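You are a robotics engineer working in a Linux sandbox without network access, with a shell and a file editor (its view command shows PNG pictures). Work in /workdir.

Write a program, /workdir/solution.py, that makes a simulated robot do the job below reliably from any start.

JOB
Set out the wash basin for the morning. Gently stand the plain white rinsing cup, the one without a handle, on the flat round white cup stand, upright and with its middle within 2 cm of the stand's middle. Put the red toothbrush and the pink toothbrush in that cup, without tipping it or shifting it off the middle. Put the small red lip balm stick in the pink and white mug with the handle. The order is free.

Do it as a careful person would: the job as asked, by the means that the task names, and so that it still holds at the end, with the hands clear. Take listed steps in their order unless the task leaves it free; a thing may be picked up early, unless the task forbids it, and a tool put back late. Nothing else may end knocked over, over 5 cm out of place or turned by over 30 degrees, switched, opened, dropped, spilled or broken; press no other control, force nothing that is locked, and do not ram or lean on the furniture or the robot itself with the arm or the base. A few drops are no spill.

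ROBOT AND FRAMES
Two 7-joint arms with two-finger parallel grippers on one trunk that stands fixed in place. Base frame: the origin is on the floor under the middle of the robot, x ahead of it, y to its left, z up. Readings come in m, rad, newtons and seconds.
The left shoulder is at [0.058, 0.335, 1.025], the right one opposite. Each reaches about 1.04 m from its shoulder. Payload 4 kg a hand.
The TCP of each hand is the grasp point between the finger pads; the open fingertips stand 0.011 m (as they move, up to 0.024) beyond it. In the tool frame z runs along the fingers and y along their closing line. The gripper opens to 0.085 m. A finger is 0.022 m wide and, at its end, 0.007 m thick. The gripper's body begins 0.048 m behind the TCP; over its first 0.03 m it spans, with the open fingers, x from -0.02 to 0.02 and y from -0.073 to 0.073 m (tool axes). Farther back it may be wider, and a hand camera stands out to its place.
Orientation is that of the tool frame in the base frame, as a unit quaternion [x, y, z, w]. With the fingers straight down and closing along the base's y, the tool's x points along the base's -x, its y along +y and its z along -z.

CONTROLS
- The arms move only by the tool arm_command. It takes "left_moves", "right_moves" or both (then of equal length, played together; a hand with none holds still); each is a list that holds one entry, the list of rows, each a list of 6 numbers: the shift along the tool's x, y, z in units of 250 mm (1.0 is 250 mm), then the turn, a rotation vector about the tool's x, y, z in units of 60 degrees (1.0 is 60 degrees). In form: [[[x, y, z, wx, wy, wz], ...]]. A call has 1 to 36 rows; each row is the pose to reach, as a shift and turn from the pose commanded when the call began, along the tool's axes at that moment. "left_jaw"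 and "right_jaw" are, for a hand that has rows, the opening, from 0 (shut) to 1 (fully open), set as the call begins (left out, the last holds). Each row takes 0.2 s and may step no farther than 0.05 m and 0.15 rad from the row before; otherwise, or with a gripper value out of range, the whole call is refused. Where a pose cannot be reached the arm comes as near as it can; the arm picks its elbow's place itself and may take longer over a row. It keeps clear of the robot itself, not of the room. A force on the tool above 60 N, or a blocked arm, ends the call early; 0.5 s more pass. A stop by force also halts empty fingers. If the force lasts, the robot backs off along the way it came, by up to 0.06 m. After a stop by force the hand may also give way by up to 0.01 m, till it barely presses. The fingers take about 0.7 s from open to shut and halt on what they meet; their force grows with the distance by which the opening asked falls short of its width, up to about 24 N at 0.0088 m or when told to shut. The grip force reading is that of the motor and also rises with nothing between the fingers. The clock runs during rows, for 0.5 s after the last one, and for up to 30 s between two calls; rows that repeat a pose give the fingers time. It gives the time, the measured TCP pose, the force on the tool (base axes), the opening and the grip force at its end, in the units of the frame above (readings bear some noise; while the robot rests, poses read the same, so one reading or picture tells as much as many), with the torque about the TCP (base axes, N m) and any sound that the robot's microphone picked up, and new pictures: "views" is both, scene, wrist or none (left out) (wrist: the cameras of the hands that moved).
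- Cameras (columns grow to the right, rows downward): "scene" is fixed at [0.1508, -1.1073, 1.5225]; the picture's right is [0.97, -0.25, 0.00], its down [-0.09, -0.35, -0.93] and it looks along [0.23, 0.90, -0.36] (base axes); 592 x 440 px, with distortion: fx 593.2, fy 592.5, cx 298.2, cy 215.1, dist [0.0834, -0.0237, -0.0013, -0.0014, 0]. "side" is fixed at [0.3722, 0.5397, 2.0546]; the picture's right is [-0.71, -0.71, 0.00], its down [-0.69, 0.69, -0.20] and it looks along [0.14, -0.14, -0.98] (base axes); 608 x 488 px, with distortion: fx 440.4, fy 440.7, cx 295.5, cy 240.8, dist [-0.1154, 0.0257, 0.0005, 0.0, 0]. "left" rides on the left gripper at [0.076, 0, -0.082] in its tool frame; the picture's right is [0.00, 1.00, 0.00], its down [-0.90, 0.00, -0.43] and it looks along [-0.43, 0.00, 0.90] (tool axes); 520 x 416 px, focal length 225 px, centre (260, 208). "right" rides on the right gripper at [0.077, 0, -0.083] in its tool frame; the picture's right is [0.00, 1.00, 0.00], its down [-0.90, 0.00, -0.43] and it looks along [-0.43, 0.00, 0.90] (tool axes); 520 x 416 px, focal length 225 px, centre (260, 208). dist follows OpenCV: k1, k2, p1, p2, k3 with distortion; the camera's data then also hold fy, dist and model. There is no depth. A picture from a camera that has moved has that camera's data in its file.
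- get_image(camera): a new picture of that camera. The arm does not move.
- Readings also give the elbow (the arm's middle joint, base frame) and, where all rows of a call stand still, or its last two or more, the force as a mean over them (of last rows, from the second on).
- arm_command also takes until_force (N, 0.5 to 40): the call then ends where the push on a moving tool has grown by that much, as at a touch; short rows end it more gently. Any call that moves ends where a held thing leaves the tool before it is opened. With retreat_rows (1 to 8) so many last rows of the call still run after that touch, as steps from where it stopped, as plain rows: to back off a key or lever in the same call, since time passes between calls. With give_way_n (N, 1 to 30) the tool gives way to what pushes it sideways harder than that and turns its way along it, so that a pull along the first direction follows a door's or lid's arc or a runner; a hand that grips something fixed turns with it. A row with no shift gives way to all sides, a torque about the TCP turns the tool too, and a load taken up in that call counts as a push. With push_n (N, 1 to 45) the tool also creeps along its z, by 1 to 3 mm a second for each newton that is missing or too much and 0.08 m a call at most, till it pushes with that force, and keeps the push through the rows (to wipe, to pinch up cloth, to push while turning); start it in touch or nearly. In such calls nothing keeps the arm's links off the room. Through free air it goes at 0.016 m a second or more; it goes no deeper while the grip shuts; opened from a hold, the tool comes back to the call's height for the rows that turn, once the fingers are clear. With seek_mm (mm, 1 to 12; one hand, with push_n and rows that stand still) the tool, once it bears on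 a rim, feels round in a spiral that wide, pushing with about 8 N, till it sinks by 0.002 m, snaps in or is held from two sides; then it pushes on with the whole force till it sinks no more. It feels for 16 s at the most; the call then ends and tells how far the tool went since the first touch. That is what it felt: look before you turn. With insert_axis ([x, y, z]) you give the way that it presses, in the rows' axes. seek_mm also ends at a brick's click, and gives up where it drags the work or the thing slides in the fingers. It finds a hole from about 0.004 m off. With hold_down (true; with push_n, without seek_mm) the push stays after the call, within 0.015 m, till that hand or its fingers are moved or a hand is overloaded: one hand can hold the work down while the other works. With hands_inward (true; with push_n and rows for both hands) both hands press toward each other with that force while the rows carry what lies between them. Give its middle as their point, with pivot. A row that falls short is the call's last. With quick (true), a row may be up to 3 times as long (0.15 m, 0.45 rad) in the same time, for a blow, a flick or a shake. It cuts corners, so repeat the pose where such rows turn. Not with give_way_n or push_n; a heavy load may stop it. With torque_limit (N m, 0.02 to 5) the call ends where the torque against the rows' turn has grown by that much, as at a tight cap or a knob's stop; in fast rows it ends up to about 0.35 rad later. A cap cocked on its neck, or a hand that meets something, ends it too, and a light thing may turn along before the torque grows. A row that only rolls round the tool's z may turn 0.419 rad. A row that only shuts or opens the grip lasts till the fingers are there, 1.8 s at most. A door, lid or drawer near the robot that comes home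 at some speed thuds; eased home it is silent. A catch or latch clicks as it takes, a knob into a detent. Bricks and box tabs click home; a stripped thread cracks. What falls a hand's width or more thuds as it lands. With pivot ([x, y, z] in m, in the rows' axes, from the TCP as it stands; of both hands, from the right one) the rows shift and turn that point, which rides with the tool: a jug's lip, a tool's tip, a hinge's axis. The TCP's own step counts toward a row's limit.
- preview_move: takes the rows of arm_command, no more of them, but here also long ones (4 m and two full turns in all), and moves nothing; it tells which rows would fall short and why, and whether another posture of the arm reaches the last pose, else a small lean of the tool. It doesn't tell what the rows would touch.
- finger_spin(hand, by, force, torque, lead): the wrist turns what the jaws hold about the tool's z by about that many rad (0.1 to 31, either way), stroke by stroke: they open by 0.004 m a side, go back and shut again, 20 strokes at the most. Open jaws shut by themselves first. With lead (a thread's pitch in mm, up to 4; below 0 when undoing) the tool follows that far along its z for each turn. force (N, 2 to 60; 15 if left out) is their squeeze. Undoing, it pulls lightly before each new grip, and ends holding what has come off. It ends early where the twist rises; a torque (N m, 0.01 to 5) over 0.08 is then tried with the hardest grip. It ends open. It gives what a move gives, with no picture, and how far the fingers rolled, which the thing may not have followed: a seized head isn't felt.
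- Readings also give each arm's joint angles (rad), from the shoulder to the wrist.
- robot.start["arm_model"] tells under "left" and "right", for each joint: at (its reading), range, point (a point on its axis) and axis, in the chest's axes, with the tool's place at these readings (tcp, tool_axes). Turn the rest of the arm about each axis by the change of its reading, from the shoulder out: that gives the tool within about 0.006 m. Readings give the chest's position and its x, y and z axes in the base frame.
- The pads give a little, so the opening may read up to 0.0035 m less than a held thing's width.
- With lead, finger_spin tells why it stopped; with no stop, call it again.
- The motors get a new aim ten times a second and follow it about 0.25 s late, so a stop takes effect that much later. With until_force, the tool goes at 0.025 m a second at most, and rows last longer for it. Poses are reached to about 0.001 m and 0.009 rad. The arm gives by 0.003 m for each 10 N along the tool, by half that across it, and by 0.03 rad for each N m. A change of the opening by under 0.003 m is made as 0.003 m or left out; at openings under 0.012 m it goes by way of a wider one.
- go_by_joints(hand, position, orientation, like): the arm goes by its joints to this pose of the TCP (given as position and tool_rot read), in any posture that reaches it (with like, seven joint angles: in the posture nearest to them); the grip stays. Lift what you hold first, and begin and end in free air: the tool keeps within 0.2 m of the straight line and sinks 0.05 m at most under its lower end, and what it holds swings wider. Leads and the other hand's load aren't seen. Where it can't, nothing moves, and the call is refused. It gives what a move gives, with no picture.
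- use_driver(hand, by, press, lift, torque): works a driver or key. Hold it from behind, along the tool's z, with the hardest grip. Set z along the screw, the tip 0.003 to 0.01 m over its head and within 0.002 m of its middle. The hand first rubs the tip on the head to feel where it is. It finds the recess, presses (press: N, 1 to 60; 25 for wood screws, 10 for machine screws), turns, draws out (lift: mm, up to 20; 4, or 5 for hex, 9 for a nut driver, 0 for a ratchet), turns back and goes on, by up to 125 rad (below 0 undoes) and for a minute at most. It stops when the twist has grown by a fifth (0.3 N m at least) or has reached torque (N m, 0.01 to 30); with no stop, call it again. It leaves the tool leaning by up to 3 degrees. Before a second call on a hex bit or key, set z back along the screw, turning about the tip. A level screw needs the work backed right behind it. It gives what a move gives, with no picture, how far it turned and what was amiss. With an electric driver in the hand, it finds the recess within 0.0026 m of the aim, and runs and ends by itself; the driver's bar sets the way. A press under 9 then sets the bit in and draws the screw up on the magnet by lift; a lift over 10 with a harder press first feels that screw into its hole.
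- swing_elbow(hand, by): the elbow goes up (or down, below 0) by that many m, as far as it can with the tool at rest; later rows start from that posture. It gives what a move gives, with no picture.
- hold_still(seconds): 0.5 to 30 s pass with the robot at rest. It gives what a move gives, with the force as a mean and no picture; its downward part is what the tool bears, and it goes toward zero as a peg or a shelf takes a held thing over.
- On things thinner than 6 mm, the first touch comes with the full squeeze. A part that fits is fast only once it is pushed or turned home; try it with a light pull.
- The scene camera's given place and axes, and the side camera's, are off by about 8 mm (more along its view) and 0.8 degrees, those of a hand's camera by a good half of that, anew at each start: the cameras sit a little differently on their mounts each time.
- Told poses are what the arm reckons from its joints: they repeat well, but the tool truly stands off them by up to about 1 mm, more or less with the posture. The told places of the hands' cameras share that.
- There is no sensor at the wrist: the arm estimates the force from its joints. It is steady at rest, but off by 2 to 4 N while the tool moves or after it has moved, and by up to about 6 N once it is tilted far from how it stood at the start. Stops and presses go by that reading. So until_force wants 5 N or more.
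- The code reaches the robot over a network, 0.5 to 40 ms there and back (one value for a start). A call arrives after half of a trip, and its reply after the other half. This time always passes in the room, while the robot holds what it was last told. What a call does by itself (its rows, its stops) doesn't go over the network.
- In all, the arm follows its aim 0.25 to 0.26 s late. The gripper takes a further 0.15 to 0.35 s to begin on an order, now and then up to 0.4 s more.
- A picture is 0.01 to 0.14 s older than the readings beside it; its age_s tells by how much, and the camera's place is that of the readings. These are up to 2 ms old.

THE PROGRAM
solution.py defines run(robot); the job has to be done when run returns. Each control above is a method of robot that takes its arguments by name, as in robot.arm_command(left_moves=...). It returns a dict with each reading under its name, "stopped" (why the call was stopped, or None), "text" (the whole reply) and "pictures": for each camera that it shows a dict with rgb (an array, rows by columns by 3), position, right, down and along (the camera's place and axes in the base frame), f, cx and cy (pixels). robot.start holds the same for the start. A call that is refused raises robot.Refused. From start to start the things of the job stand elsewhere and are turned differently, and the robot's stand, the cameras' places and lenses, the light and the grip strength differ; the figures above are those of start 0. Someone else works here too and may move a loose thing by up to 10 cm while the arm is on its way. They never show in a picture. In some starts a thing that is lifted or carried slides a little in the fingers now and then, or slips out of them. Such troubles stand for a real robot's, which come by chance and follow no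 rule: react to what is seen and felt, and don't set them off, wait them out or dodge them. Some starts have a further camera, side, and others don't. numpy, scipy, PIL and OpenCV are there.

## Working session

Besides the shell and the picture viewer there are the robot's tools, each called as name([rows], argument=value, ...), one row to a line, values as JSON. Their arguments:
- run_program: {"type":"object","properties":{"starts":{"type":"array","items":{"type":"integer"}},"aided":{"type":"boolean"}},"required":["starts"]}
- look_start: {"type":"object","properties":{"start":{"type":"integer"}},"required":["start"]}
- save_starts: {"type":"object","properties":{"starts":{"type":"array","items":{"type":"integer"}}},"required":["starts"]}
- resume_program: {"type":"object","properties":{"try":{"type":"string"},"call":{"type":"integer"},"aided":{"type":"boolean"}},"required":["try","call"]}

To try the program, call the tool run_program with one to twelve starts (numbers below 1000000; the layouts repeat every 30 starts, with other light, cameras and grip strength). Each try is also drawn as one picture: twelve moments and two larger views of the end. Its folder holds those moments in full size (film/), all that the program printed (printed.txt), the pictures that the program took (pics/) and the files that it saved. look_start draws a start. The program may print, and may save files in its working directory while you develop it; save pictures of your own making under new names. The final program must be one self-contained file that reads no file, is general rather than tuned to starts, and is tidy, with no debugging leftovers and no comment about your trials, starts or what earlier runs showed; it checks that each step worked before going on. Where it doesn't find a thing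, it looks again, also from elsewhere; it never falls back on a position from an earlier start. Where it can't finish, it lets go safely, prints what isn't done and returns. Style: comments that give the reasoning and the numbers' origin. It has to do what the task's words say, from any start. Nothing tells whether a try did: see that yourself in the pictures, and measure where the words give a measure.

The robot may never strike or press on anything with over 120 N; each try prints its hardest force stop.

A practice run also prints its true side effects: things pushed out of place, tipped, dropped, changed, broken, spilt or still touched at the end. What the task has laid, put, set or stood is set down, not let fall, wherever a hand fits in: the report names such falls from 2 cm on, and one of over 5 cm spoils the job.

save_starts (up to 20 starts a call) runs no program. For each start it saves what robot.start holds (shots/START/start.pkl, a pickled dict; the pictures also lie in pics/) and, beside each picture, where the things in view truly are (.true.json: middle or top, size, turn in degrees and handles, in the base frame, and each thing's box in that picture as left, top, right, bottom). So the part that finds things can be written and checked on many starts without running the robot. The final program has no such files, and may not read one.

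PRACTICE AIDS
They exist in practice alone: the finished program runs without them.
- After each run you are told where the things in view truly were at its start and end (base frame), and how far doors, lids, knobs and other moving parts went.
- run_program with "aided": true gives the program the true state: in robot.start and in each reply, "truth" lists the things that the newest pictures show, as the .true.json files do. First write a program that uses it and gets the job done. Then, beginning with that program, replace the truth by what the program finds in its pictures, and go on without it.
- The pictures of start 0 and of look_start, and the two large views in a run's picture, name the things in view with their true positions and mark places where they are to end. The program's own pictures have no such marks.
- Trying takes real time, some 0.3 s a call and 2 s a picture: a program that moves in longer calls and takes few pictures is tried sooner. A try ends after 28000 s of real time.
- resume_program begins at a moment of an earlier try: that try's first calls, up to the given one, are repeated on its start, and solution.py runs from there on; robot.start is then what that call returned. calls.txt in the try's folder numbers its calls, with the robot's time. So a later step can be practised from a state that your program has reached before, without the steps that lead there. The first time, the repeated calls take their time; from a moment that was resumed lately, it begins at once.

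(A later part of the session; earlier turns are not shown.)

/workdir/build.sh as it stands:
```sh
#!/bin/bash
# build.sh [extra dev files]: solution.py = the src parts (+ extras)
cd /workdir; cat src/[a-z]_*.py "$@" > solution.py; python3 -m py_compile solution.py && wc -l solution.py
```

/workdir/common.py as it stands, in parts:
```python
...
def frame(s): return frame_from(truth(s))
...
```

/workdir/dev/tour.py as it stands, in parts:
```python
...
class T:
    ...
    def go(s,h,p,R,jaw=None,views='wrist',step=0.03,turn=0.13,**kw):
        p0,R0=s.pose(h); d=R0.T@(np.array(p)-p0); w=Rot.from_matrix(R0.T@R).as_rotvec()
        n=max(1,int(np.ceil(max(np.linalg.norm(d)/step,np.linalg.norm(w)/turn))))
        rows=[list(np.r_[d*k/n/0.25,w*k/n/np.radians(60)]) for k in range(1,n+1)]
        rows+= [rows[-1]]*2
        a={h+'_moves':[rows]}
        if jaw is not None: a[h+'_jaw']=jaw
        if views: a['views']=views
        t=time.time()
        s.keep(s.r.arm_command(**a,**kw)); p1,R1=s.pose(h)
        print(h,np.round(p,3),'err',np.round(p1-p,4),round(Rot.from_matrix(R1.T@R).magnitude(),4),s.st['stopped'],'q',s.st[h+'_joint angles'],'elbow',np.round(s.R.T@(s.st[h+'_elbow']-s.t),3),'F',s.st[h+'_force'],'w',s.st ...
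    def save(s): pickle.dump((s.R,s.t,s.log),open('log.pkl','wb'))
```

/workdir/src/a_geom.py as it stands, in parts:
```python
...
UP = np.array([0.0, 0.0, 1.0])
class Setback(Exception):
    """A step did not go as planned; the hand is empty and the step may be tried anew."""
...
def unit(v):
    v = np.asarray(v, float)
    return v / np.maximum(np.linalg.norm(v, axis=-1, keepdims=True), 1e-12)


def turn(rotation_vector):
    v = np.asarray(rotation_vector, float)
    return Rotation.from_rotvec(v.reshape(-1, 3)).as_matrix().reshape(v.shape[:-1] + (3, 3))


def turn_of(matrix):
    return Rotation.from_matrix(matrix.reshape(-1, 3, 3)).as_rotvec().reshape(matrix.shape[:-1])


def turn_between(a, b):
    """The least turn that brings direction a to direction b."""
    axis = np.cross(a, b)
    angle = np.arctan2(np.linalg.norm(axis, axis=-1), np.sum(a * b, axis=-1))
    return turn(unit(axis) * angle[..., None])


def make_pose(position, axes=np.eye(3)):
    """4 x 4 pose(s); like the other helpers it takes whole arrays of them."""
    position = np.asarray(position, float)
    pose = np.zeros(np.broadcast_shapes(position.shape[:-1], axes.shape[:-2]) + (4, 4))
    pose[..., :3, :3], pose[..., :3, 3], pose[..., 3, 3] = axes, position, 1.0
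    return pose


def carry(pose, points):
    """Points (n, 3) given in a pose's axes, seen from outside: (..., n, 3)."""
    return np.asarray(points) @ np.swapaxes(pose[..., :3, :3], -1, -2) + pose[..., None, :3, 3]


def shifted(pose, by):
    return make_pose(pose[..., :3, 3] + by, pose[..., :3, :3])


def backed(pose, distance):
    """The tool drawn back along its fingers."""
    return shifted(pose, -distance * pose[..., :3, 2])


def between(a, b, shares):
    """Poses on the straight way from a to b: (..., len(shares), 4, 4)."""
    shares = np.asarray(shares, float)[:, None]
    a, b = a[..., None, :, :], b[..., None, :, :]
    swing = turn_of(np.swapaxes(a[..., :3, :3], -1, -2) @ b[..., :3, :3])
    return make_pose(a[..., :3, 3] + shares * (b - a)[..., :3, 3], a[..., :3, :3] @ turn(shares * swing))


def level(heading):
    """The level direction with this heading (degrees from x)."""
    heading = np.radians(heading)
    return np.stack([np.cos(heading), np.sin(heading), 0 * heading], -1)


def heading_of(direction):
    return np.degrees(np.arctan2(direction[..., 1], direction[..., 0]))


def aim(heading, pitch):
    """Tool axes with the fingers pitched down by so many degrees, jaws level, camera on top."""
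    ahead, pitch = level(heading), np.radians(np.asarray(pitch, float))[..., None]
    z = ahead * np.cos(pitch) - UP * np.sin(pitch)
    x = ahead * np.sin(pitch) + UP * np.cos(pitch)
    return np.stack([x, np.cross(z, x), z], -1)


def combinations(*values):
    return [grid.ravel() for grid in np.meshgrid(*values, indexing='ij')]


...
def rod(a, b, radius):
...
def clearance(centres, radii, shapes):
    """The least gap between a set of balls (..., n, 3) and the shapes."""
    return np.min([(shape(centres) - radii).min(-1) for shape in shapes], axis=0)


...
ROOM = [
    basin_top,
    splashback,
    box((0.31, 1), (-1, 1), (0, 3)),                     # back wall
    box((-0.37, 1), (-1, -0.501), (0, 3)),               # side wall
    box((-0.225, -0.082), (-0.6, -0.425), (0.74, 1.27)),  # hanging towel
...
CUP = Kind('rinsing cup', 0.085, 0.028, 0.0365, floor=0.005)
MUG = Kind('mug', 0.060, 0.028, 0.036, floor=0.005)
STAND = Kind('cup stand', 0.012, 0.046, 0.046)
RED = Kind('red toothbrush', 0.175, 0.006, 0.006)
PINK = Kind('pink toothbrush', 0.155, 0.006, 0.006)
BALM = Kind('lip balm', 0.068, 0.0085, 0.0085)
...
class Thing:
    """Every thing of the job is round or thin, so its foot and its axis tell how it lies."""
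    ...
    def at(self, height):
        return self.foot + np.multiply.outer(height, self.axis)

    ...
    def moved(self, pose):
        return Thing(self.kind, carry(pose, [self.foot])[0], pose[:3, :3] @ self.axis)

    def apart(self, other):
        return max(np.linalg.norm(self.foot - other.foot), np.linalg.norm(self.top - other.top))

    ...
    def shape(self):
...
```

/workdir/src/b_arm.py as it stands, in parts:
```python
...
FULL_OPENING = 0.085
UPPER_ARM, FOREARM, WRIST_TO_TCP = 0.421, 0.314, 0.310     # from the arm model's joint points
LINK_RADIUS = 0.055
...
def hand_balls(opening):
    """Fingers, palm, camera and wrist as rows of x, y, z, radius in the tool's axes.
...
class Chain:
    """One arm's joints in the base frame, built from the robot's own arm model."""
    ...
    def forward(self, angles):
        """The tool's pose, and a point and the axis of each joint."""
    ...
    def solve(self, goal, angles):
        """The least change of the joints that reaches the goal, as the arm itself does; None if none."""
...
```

View /workdir/v/a.png

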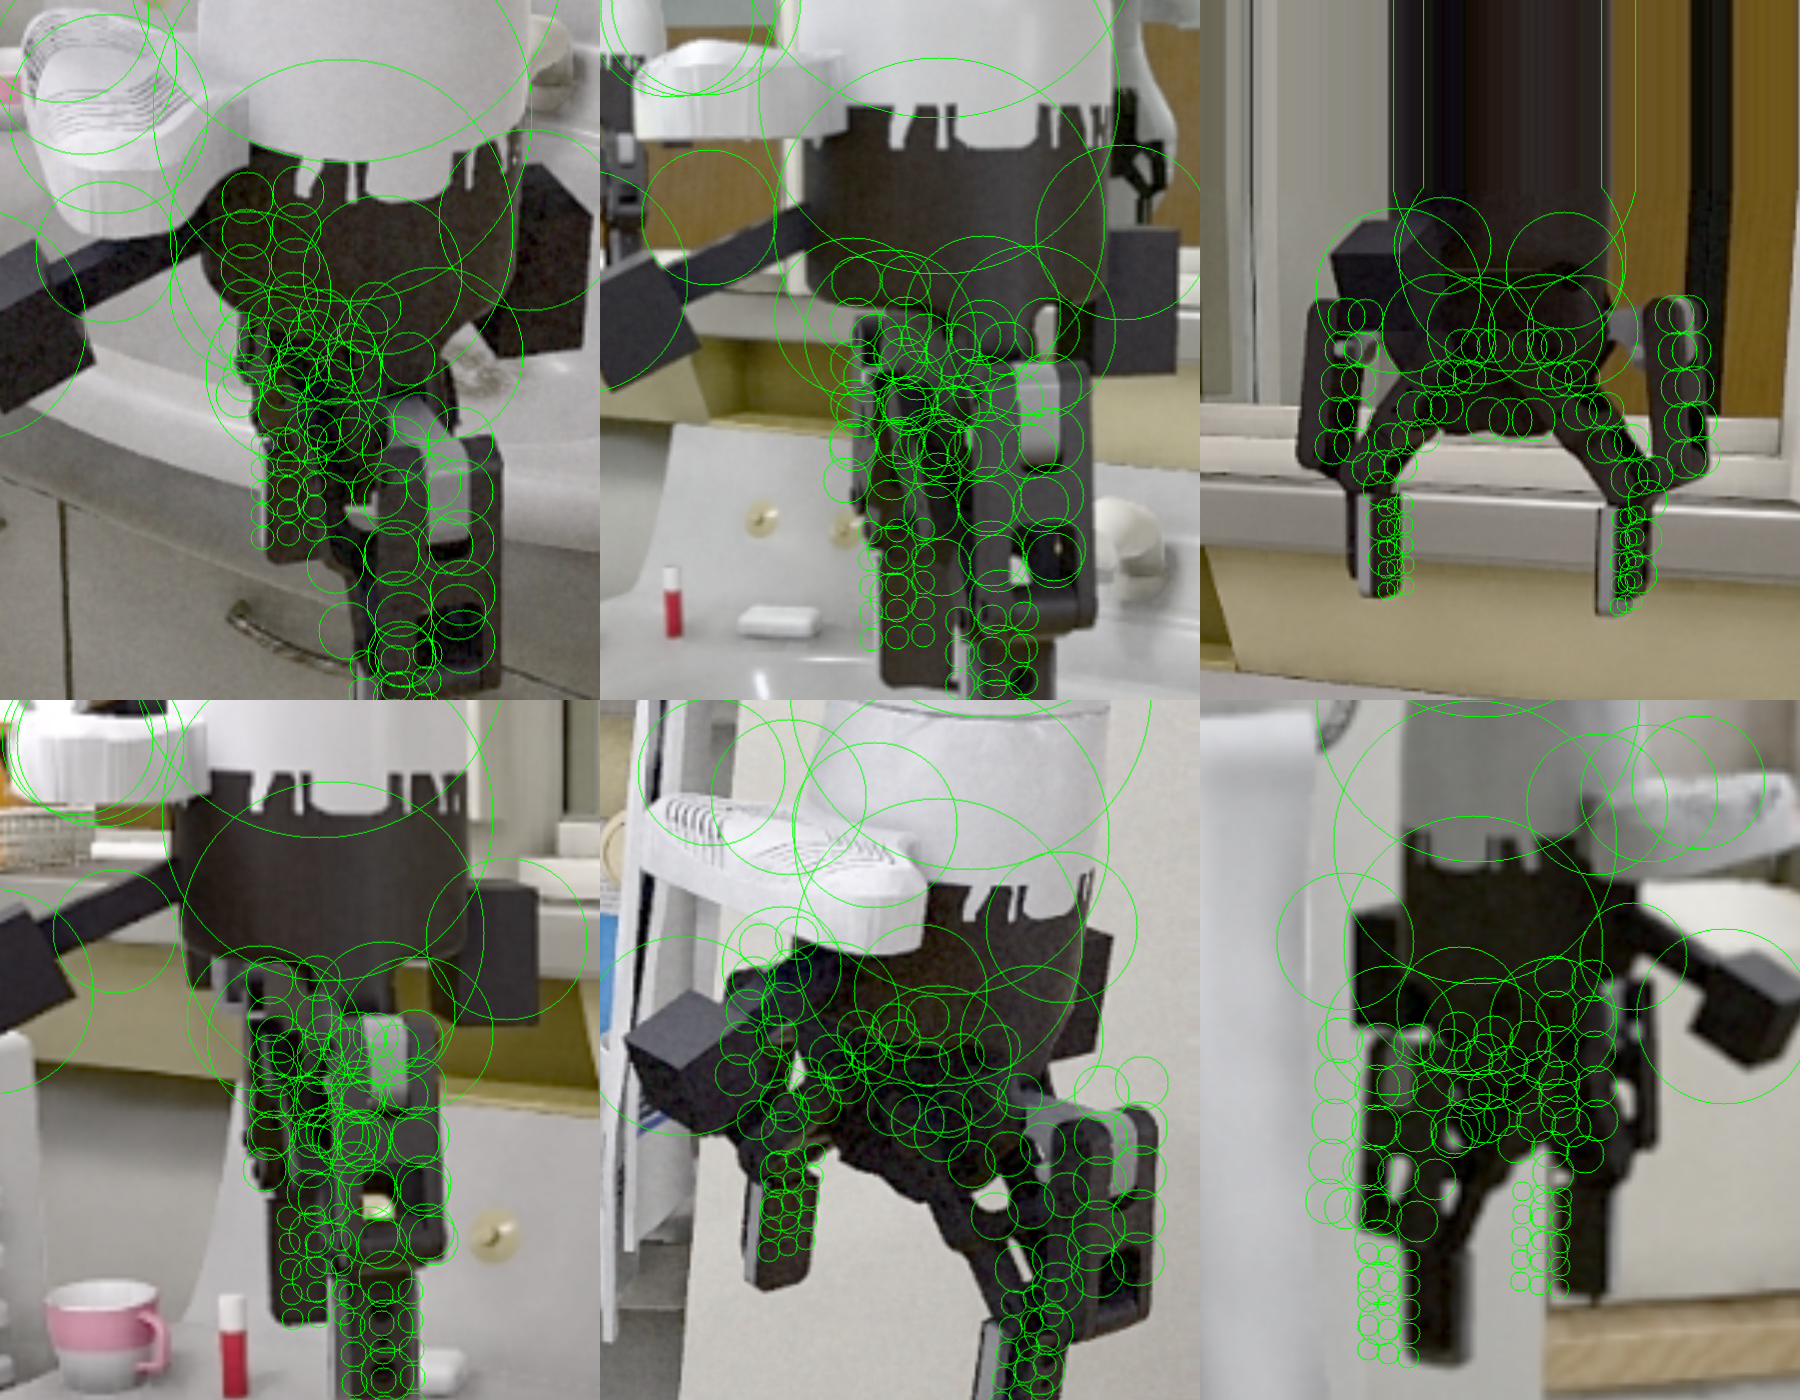

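```bash
cd /workdir; cat >> src/b_arm.py <<'E'


class Body:
    """The robot, its newest readings, and where it stands before the basin."""

    def __init__(self, robot):
        self.robot, self.readings = robot, robot.start
        self.base = np.eye(4)       # the base frame's pose in the basin frame

    def call(self, control, **arguments):
        self.readings = getattr(self.robot, control)(**arguments)
        return self.readings


class Hand:
    """One arm with its gripper, commanded in the basin frame."""

    FREE, LADEN, NEAR, TOUCHING = 0.035, 0.018, 0.008, 0.0015      # metres a row of 0.2 s

    def __init__(self, body, name):
        self.body, self.name = body, name
        self.chain = Chain(body.robot.start, name)

    def read(self, what):
        return np.array(self.body.readings[f'{self.name}_{what}'], float)

    @property
    def pose(self):
        return self.body.base @ make_pose(self.read('position'), Rotation.from_quat(self.read('tool_rot')).as_matrix())

    @property
    def opening(self):
        return float(np.clip(self.read('grip_width'), 0, FULL_OPENING))

    @property
    def shoulder(self):
        return carry(self.body.base, self.chain.points[1:2])[0]

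    def posture(self, poses):
        """Wrist and raised elbow for tool poses, and by how much (m) the arm falls short of them."""
        wrist = backed(poses, WRIST_TO_TCP)[..., :3, 3]
        span = np.linalg.norm(wrist - self.shoulder, axis=-1, keepdims=True)
        along = (wrist - self.shoulder) / span
        ahead = np.minimum((UPPER_ARM ** 2 - FOREARM ** 2 + span ** 2) / (2 * span), UPPER_ARM)
        elbow = self.shoulder + ahead * along + np.sqrt(UPPER_ARM ** 2 - ahead ** 2) * unit(UP - along[..., 2:] * along)
        bend = np.arccos(np.clip(np.sum(unit(wrist - elbow) * poses[..., :3, 2], axis=-1), -1, 1))
        # The stretched arm spans 0.735 m and the folded one 0.243 m; the wrist bends by 2.04 rad.
        short = np.max([span[..., 0] - 0.72, 0.29 - span[..., 0], 0.3 * (bend - 1.85), 0 * bend], axis=0)
        return elbow, bend, short

    def strain(self, poses):
        """A cost, in metres of clearance, for poses out of reach or with a nearly straight wrist."""
        elbow, bend, short = self.posture(poses)
        crowding = np.maximum(0.03 - clearance(elbow[..., None, :], LINK_RADIUS, ROOM), 0)
        return 2 * short + crowding + 0.002 * np.maximum(1 - bend / 0.35, 0)

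    def follows(self, poses):
        """Whether the joints can follow these poses from where they are, with the links clear."""
        angles = self.read('joint angles')
        slack = np.minimum(0.1, np.abs(self.chain.limits - angles[:, None]).min(1))
        for pose in np.linalg.inv(self.body.base) @ poses:
            angles = self.chain.solve(pose, angles)
            if angles is None or (np.abs(self.chain.limits - angles[:, None]).min(1) < 0.9 * slack).any():
                return False
            points = carry(self.body.base, self.chain.forward(angles)[1])
            if clearance(np.linspace(points[3], points[5], 5), LINK_RADIUS, ROOM) < 0.005:
                return False
        return True

    def steps(self, goals, step):
        """Poses a row apart that lead through the goals; a row turns by 0.14 rad at most."""
        poses = [self.pose]
        for goal in goals:
            change = np.linalg.inv(poses[-1]) @ goal
            count = max(np.linalg.norm(change[:3, 3]) / step, np.linalg.norm(turn_of(change[:3, :3])) / min(6 * step, 0.14))
            poses.extend(between(poses[-1], goal, np.linspace(0, 1, int(count) + 2)[1:]))
        return np.array(poses[1:])

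    def move(self, goals, step, opening=None, **options):
        """Goes straight through the goals. Tells why it stopped early, or None."""
        poses = self.steps(goals, step)
        for first in range(0, len(poses), 34):
            change = np.linalg.inv(self.pose) @ poses[first:first + 34]
            rows = np.c_[change[:, :3, 3] / 0.25, turn_of(change[:, :3, :3]) / np.radians(60)].tolist()
            if first + 34 >= len(poses) and 'until_force' not in options:
                rows += 2 * rows[-1:]       # the arm follows 0.25 s late; let it come to rest
            arguments = {f'{self.name}_moves': [rows], **options}
            if opening is not None:
                arguments[f'{self.name}_jaw'] = float(np.clip(opening / FULL_OPENING, 0, 1))
            stopped = self.body.call('arm_command', **arguments)['stopped']
            if stopped:
                return stopped
        return None

    def grip(self, opening):
        """Sets the opening with the arm at rest; the fingers may take 1.5 s in all."""
        self.body.call('arm_command', **{f'{self.name}_moves': [[[0.0] * 6] * 6],
                                         f'{self.name}_jaw': float(np.clip(opening / FULL_OPENING, 0, 1))})

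    def raise_elbow(self):
        """The elbow wanders as the wrist turns; the plans take it to be up."""
        sag = self.posture(self.pose)[0][2] - carry(self.body.base, [self.read('elbow')])[0, 2]
        if sag > 0.04:
            try:
                self.body.call('swing_elbow', hand=self.name, by=float(sag))
            except self.body.robot.Refused:
                pass

    def route(self, goal, balls, shapes, margin=0.02):
        """Goals that lead to this one round the shapes: straight if that is clear, else by two via poses."""
        start = self.pose
        ends = clearance(carry(np.array([start, goal]), balls[:, :3]), balls[:, 3], shapes).min()
        direct = self.steps([goal], 0.015)
        if (clearance(carry(direct, balls[:, :3]), balls[:, 3], shapes).min() > min(margin, ends) - 0.001
                and not self.posture(direct)[2].max() > 0.01 and self.follows(direct)):
            return [goal]
        # Via poses at the thirds of the way, shifted at random; a turn may also go the long way round.
        chance = np.random.default_rng(0)
        count = 180
        offsets = chance.normal(size=(count, 1, 3)) + 0.5 * chance.normal(size=(count, 2, 3))
        offsets *= np.linspace(0, 0.15, count)[:, None, None]
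        spins = np.resize([0, 0, 1, -1], count) * (np.linalg.norm(turn_of(start[:3, :3].T @ goal[:3, :3])) > 1.2)
        thirds = between(start, goal, [1 / 3, 2 / 3])
        vias = make_pose(thirds[:, :3, 3] + offsets,
                         turn(spins[:, None, None] * np.outer([1, 2], UP) * 2 * np.pi / 3) @ thirds[:, :3, :3])
        corners = np.concatenate([np.tile(start, (count, 1, 1, 1)), vias, np.tile(goal, (count, 1, 1, 1))], axis=1)
        ways = between(corners[:, :-1], corners[:, 1:], np.linspace(0, 1, 9)[1:]).reshape(count, -1, 4, 4)
        gaps = clearance(carry(ways, balls[:, :3]), balls[:, 3], shapes)
        lengths = np.linalg.norm(np.diff(corners[..., :3, 3], axis=1), axis=-1).sum(1)
        costs = (lengths + 0.1 * np.abs(spins) + 30 * np.maximum(margin - gaps, 0).mean(1)
                 + 30 * np.maximum(min(margin, ends) - gaps.min(1), 0) + 10 * self.posture(ways)[2].max(1))
        for best in np.argsort(costs)[:60]:
            way = self.steps(corners[best, 1:], 0.012)
            gap = clearance(carry(way, balls[:, :3]), balls[:, 3], shapes).min()
            if gap > min(0.004, ends - 0.001) and self.follows(way):
                return list(corners[best, 1:])
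        return None
E
cat > src/d_job.py <<'E'


# ---------------------------------------------------------------- choosing grasps and places

STANDOFF = 0.09         # from here the hand camera sees all of a thing, clear of the fingers
ENOUGH = 0.014          # more clearance than this is worth nothing to a plan


def least_gap(poses, balls, shapes):
    """The least clearance over each row of poses (n, m, 4, 4)."""
    return clearance(carry(poses, balls[:, :3]), balls[:, 3], shapes).min(1)


def way_in(poses):
    """Poses along the last stretch to a grasp, or the first stretch away from a place."""
    return between(poses, backed(poses, STANDOFF), np.linspace(0, 1, 7))


def merit(hand, gaps, ways):
    """Clearance up to what is enough, less the arm's strain and any needless sideways approach."""
    ahead = unit((ways[:, 0, :3, 3] - hand.shoulder) * (1, 1, 0))
    askew = np.abs(np.sum(ahead * ways[:, 0, :3, 1], axis=-1))
    return np.minimum(gaps, ENOUGH) - hand.strain(ways).max(1) - 0.001 * askew


def grasp_options(thing):
    """Tool poses that take a thing across its axis, and the openings to come with."""
    kind = thing.kind
    if kind is CUP:
        # Round the body just under the rim: the cup widens upward, so it hangs safely there.
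        height, depth, pitches, openings = kind.length - 0.022, 0.0, (45, 35, 55, 25), (FULL_OPENING,)
    elif kind is BALM:
        # By the cap, so that the fingers can follow it into the mug.
        height, depth, pitches, openings = kind.length - 0.012, 0.008, (55, 45, 65, 35), (0.05, 0.034)
    else:
        # By the neck, under the 25 mm head and near the fingertips, which then stay over the cup's rim.
        height, depth, pitches, openings = kind.length - 0.039, 0.010, (40, 30, 50, 20), (0.04, 0.024)
    heading, pitch = combinations(np.arange(-180, 180, 5), pitches)
    poses = backed(make_pose(thing.at(height), turn_between(UP, thing.axis) @ aim(heading, pitch)), depth)
    return poses, 0.00005 * np.abs(pitch - pitches[0]), openings


class Job:
    def __init__(self, robot):
        self.body = Body(robot)
        self.hands = {name: Hand(self.body, name) for name in ('left', 'right')}
        self.eyes = Eyes(self.body, self.hands)
        self.things = {}        # where each kind was seen last
        self.holders = []

    def shapes(self, *without):
        return ROOM + self.holders + [thing.shape() for kind, thing in self.things.items() if kind not in without]

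    def hand_for(self, place):
        return min(self.hands.values(), key=lambda hand: np.linalg.norm(hand.shoulder - place))

    def travel(self, hand, goal, load=None, opening=None):
        """Through free air to a pose, with the thing in hand (given in the tool's axes) if there is one."""
        balls = hand_balls(hand.opening)
        if opening is not None and abs(opening - hand.opening) > 0.005:
            balls = np.vstack([balls, hand_balls(opening)])
        if load is not None:
            balls = np.vstack([balls, load.balls()])
        shapes = self.shapes(load.kind) if load else self.shapes()
        goals = hand.route(goal, balls, shapes, 0.01 if load else 0.02)
        if goals is None:
            raise Setback('no clear way')
        stopped = hand.move(goals, Hand.LADEN if load else Hand.FREE, opening)
        print('  travel', len(goals), goal[:3, 3].round(3), 'miss', (hand.pose - goal)[:3, 3].round(4), hand.read('joint angles'), stopped)
        if stopped:
            raise Setback(stopped)

    def view_pose(self, hand, target, heading, pitch, distance):
        """A clear pose, near the one asked for, from which the fingers point at the target."""
        aside, down, back = combinations(np.arange(-30, 31, 10), np.arange(-20, 21, 10), (0, 0.04, -0.04))
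        poses = backed(make_pose(target, aim(heading + aside, pitch + down)), (distance + back)[:, None])
        gaps = least_gap(poses[:, None], hand_balls(FULL_OPENING), self.shapes())
        worth = (np.minimum(gaps, 0.035) - 2 * hand.posture(poses)[2]
                 - 0.0002 * np.abs(aside) - 0.00015 * np.abs(down) - 0.05 * np.abs(back))
        return poses[np.argmax(worth)]

    def survey(self, hand, target, headings, pitch, kinds):
        views = []
        for heading in headings:
            self.travel(hand, self.view_pose(hand, target, heading, pitch, 0.24), opening=FULL_OPENING)
            views.append(self.eyes.look(hand))
        for kind in kinds:
            self.things[kind] = self.eyes.find(kind, views)
        hand.raise_elbow()

    def plan_grasp(self, hand, thing):
        poses, cost, openings = grasp_options(thing)
        keep = hand.posture(poses)[2] < 0.02
        poses, cost = poses[keep], cost[keep]
        ways = np.concatenate([way_in(poses), between(poses, shifted(poses, 0.06 * UP), [0.3, 0.6, 1])], axis=1)
        plans = []
        for rank, opening in enumerate(openings):
            balls = hand_balls(opening)
            gaps = least_gap(ways, balls, self.shapes(thing.kind))
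            gaps[least_gap(ways[:, :7], balls, [thing.shape()]) < 0.002] = -1
            worth = merit(hand, gaps, ways) - cost - 0.002 * rank
            best = np.argmax(worth)
            plans.append((worth[best], gaps[best], poses[best], opening))
        worth, gap, pose, opening = max(plans, key=lambda plan: plan[0])
        print(f'  grasp {thing.kind.name}: worth {worth:.4f} gap {gap:.4f} heading {heading_of(pose[:3, 2]):.0f} pitch {np.degrees(np.arcsin(-pose[2, 2])):.0f} opening {opening}')
        if worth < -0.003:
            raise Setback(f'no room to take the {thing.kind.name}')
        return pose, opening

    def pick(self, hand, kind):
        """Takes the thing, looking again on the way in. Gives the thing in the tool's axes."""
        for _ in range(4):
            thing = self.things[kind]
            grasp, opening = self.plan_grasp(hand, thing)
            self.travel(hand, backed(grasp, STANDOFF), opening=max(opening, 0.05))
            seen = self.things[kind] = self.eyes.find(kind, [self.eyes.look(hand)], thing)
            if seen.apart(thing) > 0.005:
                continue
            grasp = shifted(grasp, seen.middle - thing.middle)
            hand.move([backed(grasp, 0.045)], Hand.LADEN, opening)
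            if self.eyes.find(kind, [self.eyes.look(hand)], seen).apart(seen) > 0.005:
                hand.move([backed(grasp, STANDOFF)], Hand.LADEN)
                self.things[kind] = self.eyes.find(kind, [self.eyes.look(hand)], thing)
                continue
            stopped = hand.move([grasp], Hand.NEAR)
            hand.grip(0)
            print('  gripped', hand.opening, hand.read('gripper_force'), hand.read('force'), stopped)
            return seen.moved(np.linalg.inv(hand.pose))
        raise Setback(f'the {kind.name} does not stay in place')

    def place_options(self, load):
        """Tool poses with the load upright on its support, and with it as it is let go."""
        kind = load.kind
        upright = turn_between(load.axis, UP)
        if kind is CUP:
            support = self.things[STAND].top
        else:
            vessel = self.things[MUG if kind is BALM else CUP]
            support = vessel.at(vessel.kind.floor)
        if kind in (CUP, BALM):
            spin = np.arange(0, 360, 5)
            feet, leans = np.tile(support, (len(spin), 1)), np.zeros((len(spin), 3))
        else:
            spin, side = combinations(np.arange(0, 360, 10), np.arange(0, 360, 20))
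            feet, leans = support - 0.009 * level(side), np.radians(21) * level(side + 90)
        axes = turn(np.radians(spin)[:, None] * UP) @ upright
        leaned = turn(leans) @ axes
        return make_pose(feet - axes @ load.foot, axes), make_pose(feet - leaned @ load.foot, leaned)

    def plan_place(self, hand, load):
        kind = load.kind
        stood, final = self.place_options(load)
        keep = (hand.posture(stood)[2] < 0.02) & (hand.posture(final)[2] < 0.02)
        stood, final = stood[keep], final[keep]
        drop = 0.014 if kind is CUP else (MUG if kind is BALM else CUP).length + 0.01
        opening = FULL_OPENING if kind is CUP else hand.opening + 0.014
        down = np.concatenate([between(stood, shifted(stood, drop * UP), np.linspace(0, 1, 5)),
                               between(stood, final, [0.5, 1])], axis=1)
        away = way_in(final)
        shapes = self.shapes(kind)
        gaps = np.minimum(least_gap(down, hand_balls(hand.opening), shapes), least_gap(away, hand_balls(opening), shapes))
        cost = 0
        if kind in (RED, PINK):
            others = [s for s in self.shapes(kind, CUP, STAND) if s is not basin_top]
            gaps = np.minimum(gaps, least_gap(down, load.balls(), others))
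            lean = unit((final[:, :3, :3] @ load.axis) * (1, 1, 0))
            cost = 0.002 * (1 - lean[:, 0])
        worth = merit(hand, gaps, np.concatenate([away, down], axis=1)) - cost
        best = np.argmax(worth)
        print(f'  place {kind.name}: worth {worth[best]:.4f} gap {gaps[best]:.4f} heading {heading_of(stood[best, :3, 2]):.0f} lean {heading_of(final[best, :3, :3] @ load.axis):.0f}')
        return stood[best], final[best], drop, opening

    def transfer(self, hand, kind, target):
        load = self.pick(hand, kind)
        self.eyes.look(hand)
        self.eyes.report(hand, load)
        lift = {CUP: 0.026, BALM: 0.015}.get(kind, 0.068)
        print('  lift', hand.move([shifted(hand.pose, lift * UP)], Hand.NEAR), hand.opening)
        self.eyes.look(hand)
        self.eyes.report(hand, load)
        stood, final, drop, opening = self.plan_place(hand, load)
        for _ in range(3):
            self.travel(hand, shifted(stood, drop * UP), load)
            before = self.things[target]
            self.things[target] = self.eyes.find(target, [self.eyes.look(hand)], before)
            self.eyes.report(hand, load)
            if self.things[target].apart(before) < 0.003:
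                break
            stood, final, drop, opening = self.plan_place(hand, load)
        hand.move([shifted(stood, 0.012 * UP)], Hand.NEAR)
        self.eyes.look(hand)
        self.eyes.report(hand, load)
        stopped = hand.move([shifted(stood, -0.004 * UP)], Hand.TOUCHING, until_force=6)
        print('  touch', stopped, (hand.pose - stood)[:3, 3].round(4), hand.read('force'))
        rise = (hand.pose - stood)[2, 3] + 0.001
        hand.move([shifted(stood, rise * UP), shifted(final, rise * UP)], Hand.NEAR)
        self.eyes.look(hand)
        self.eyes.report(hand, load)
        hand.grip(opening)
        hand.move([backed(hand.pose, STANDOFF)], Hand.NEAR)
        self.things[kind] = self.eyes.find(kind, [self.eyes.look(hand)])
        print('  now', self.things[kind])

    def run(self):
        self.eyes.find_basin()
        right = np.array([0.03, -0.36, 0.86])
        hand = self.hand_for(right)
        self.survey(hand, right, (-30, -75, -55), 35, (CUP, STAND, RED, PINK))
        self.holders = [rod(self.things[kind].foot, self.things[kind].at(height), radius)
                        for kind, height, radius in ((RED, 0.022, 0.017), (PINK, 0.035, 0.02))]
        for kind, target in ((CUP, STAND), (RED, CUP), (PINK, CUP)):
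            try:
                self.transfer(hand, kind, target)
            except Setback as why:
                print('SETBACK', why)
                hand.grip(0.04)
            self.survey(hand, right, (-35, -60), 35, (CUP, STAND, RED, PINK))
        left = np.array([0.07, 0.37, 0.82])
        if hand is not self.hand_for(left):
            self.travel(hand, make_pose([-0.2, -0.2, 1.1], aim(0, 70)))
        hand = self.hand_for(left)
        self.survey(hand, left, (-10, 45, 15), 55, (MUG, BALM))
        try:
            self.transfer(hand, BALM, MUG)
        except Setback as why:
            print('SETBACK', why)
        self.survey(hand, left, (0, 30), 60, (MUG, BALM))


def run(robot):
    Job(robot).run()
E
cat > dev/aided.py <<'E'


def true_things(reply):
    th=reply['truth']; return th['things'] if isinstance(th,dict) else th
def true_base(start):
    r=[x for x in true_things(start) if x['name']=='toothbrush' and x['size'][2]>0.17][0]
    R=turn(np.radians(r['yaw']-10)*UP)
    t=np.array(list(r['centre'][:2])+[0])-R@np.array([0.0805,-0.3555,0])
    return np.linalg.inv(make_pose(t,R))
class Eyes:
    def __init__(s,body,hands): s.body=body; s.raw={}
    def find_basin(s): s.body.base=true_base(s.body.robot.start); s.take(s.body.robot.start)
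    def take(s,reply):
        names={'rinsing cup':CUP,'cup stand':STAND,'lip balm stick':BALM,'gargling mug':MUG}
        for x in true_things(reply):
            k=names.get(x['name'])
            if x['name']=='toothbrush' and k is None:
                if 'n' not in s.raw: s.raw['n']=1
                c=carry(s.body.base,[x['centre']])[0]
                if max(x['size'])>0.17 and np.linalg.norm(c[:2]-(0.171,-0.43))>0.015: k=RED
                elif max(x['size'])<0.17 and np.linalg.norm(c[:2]-(0.143,-0.315))>0.008 and np.linalg.norm(c[:2]-(0.171,-0.43))>0.015: k=PINK
            if k: s.raw[k]=x
    def look(s,hand):
        r=s.body.robot.get_image(camera=hand.name); s.take(r); return r
    def find(s,kind,views,near=None):
        x=s.raw[kind]; c=np.array(x['centre']); ax=unit(np.array(x.get('up',x.get('axis',UP)),float))
        if kind is STAND: c=c-0.0095*level(x['yaw']+180)
        if kind is MUG: c=c-0.0125*level(x['yaw'])
        if x['tilt']>2: print('    tilted',x)
        return Thing(kind,c-ax*kind.length/2,ax).moved(s.body.base)
    def report(s,hand,load):
        t=s.find(load.kind,None); e=load.moved(hand.pose)
        print('    in hand: middle off',(t.middle-e.middle).round(4),'tilt',s.raw[load.kind]['tilt'],round(e.tilt),'w',hand.opening,'clock',s.body.readings['clock'])
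E
cat > dev/rec.py <<'E'


import pickle, time, traceback
class Recorder:
    def __init__(s,robot): s.r=robot; s.start=robot.start; s.Refused=robot.Refused; s.log=[('start',{},robot.start)]
    def __getattr__(s,name):
        def call(**a):
            r=getattr(s.r,name)(**a); s.log.append((name,a,r))
            if r.get('stopped') and 'changed by as much' not in r['stopped']: print('   !! call',len(s.log)-1,r['stopped'])
            for k in r:
                if 'sound' in k or 'heard' in k: print('   !! call',len(s.log)-1,k,r[k])
            return r
        return call
_run=run
def run(robot):
    rec=Recorder(robot); t=time.time(); c=time.process_time()
    try: _run(rec)
    finally:
        out=[]
        for n,a,r in rec.log:
            r=dict(r); r['pictures']={k:{**p,'rgb':cv2.imencode('.png',p['rgb'])[1]} for k,p in r.get('pictures',{}).items()}; out.append((n,a,r))
        pickle.dump(out,open('log.pkl','wb')); print('real s',round(time.time()-t),'cpu s',round(time.process_time()-c))
E
./build.sh dev/aided.py dev/rec.py; python3 -c "
import pickle
R,t,log=pickle.load(open('runs/003_start1/log.pkl','rb')); print(log[5]['truth']); print(log[5].keys())"
```

```text
763 solution.py
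[{'name': 'rinsing cup', 'centre': [0.919, 0.134, 0.833], 'size': [0.074, 0.07, 0.085], 'yaw': -45.0, 'tilt': 0, 'foot_top_z': [0.79, 0.875]}, {'name': 'cup stand', 'centre': [0.779, 0.102, 0.796], 'size': [0.113, 0.094, 0.012], 'yaw': -45.0, 'tilt': 0, 'foot_top_z': [0.79, 0.802]}, {'name': 'toothbrush', 'centre': [0.902, 0.23, 0.885], 'size': [0.01, 0.017, 0.175], 'yaw': 55.0, 'tilt': 0, 'foot_top_z': [0.798, 0.973]}, {'name': 'toothbrush', 'centre': [0.896, 0.323, 0.875], 'size': [0.01, 0.017, 0.155], 'yaw': -45.0, 'tilt': 0, 'foot_top_z': [0.798, 0.953]}, {'name': 'lip balm stick', 'centre': [0.516, 0.846, 0.824], 'size': [0.017, 0.017, 0.068], 'yaw': -46.0, 'tilt': 0, 'foot_top_z': [0.79, 0.858]}, {'name': 'gargling mug', 'centre': [0.385, 0.824, 0.82], 'size': [0.095, 0.07, 0.06], 'yaw': 159.0, 'tilt': 0, 'foot_top_z': [0.79, 0.85]}, {'name': 'toothbrush', 'centre': [0.918, 0.303, 0.875], 'size': [0.01, 0.017, 0.155], 'yaw': 15.0, 'tilt': 0, 'foot_top_z': [0.798, 0.953]}, {'name': 'hand towel', 'centre': [0.809, 0.002, 1.028], 'corners': [[0.868, 0.043, 1.131], [0.826, 0.061, 0.791], [0.749, -0.044, 0.904], [0.768, -0.054, 1.222]], 'top_z': 1.259, 'own_corners': [[0.826, 0.061, 0.791], [0.757, -0.043, 0.771], [0.763, -0.05, 0.836], [0.862, 0.037, 0.842]], 'lies_open': 0.05}, {'name': 'white toothbrush stand', 'centre': [0.899, 0.232, 0.812], 'size': [0.03, 0.03, 0.045], 'yaw': -35.0, 'tilt': 0, 'foot_top_z': [0.79, 0.835]}, {'name': 'clear toothbrush stand', 'centre': [0.907, 0.316, 0.82], 'size': [0.056, 0.03, 0.06], 'yaw': -45.0, 'tilt': 0, 'foot_top_z': [0.79, 0.85]}, {'name': 'toothpaste tube', 'centre': [0.95, 0.217, 0.867], 'size': [0.05, 0.034, 0.155], 'yaw': -55.0, 'tilt': 0, 'foot_top_z': [0.79, 0.945]}, {'name': 'basin tap', 'centre': [0.959, 0.429, 0.917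], 'handles': [[0.915, 0.385, 0.933]], 'moves': 'turns', 'axis': [-0.71, 0.71, 0.0], 'pivot': [0.979, 0.448, 0.908], 'now': -0.0, 'shut_open': [0.0, 28.0]}, {'name': 'toothbrush', 'centre': [1.018, 0.244, 0.885], 'size': [0.01, 0.017, 0.175], 'yaw': -5.0, 'tilt': 0, 'foot_top_z': [0.798, 0.973]}, {'name': 'rolled hand towel', 'centre': [0.616, -0.728, 0.875], 'size': [0.042, 0.125, 0.041], 'yaw': -41.0, 'tilt': 0, 'foot_top_z': [0.854, 0.895]}, {'name': 'tall toothbrush stand', 'centre': [1.018, 0.247, 0.825], 'size': [0.03, 0.03, 0.07], 'yaw': -45.0, 'tilt': 0, 'foot_top_z': [0.79, 0.86]}, {'name': 'hot towel cabinet door', 'centre': [0.801, -0.687, 0.993], 'handles': [[0.841, -0.778, 0.993]], 'moves': 'turns', 'axis': [0.0, 0.0, -1.0], 'pivot': [0.7, -0.597, 0.906], 'now': 0.0, 'shut_open': [0.0, 100.0]}]
dict_keys(['stopped', 'text', 'clock', 'left_position', 'left_tool_rot', 'left_force', 'left_mean force', 'left_moment', 'left_grip_width', 'left_gripper_force', 'left_joint angles', 'left_elbow', 'right_position', 'right_tool_rot', 'right_force', 'right_mean force', 'right_moment', 'right_grip_width', 'right_gripper_force', 'right_joint angles', 'right_elbow', "left joints allow a turn about the tool's z of", 'chest position', 'chest axes', 'truth', 'pictures'])
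```

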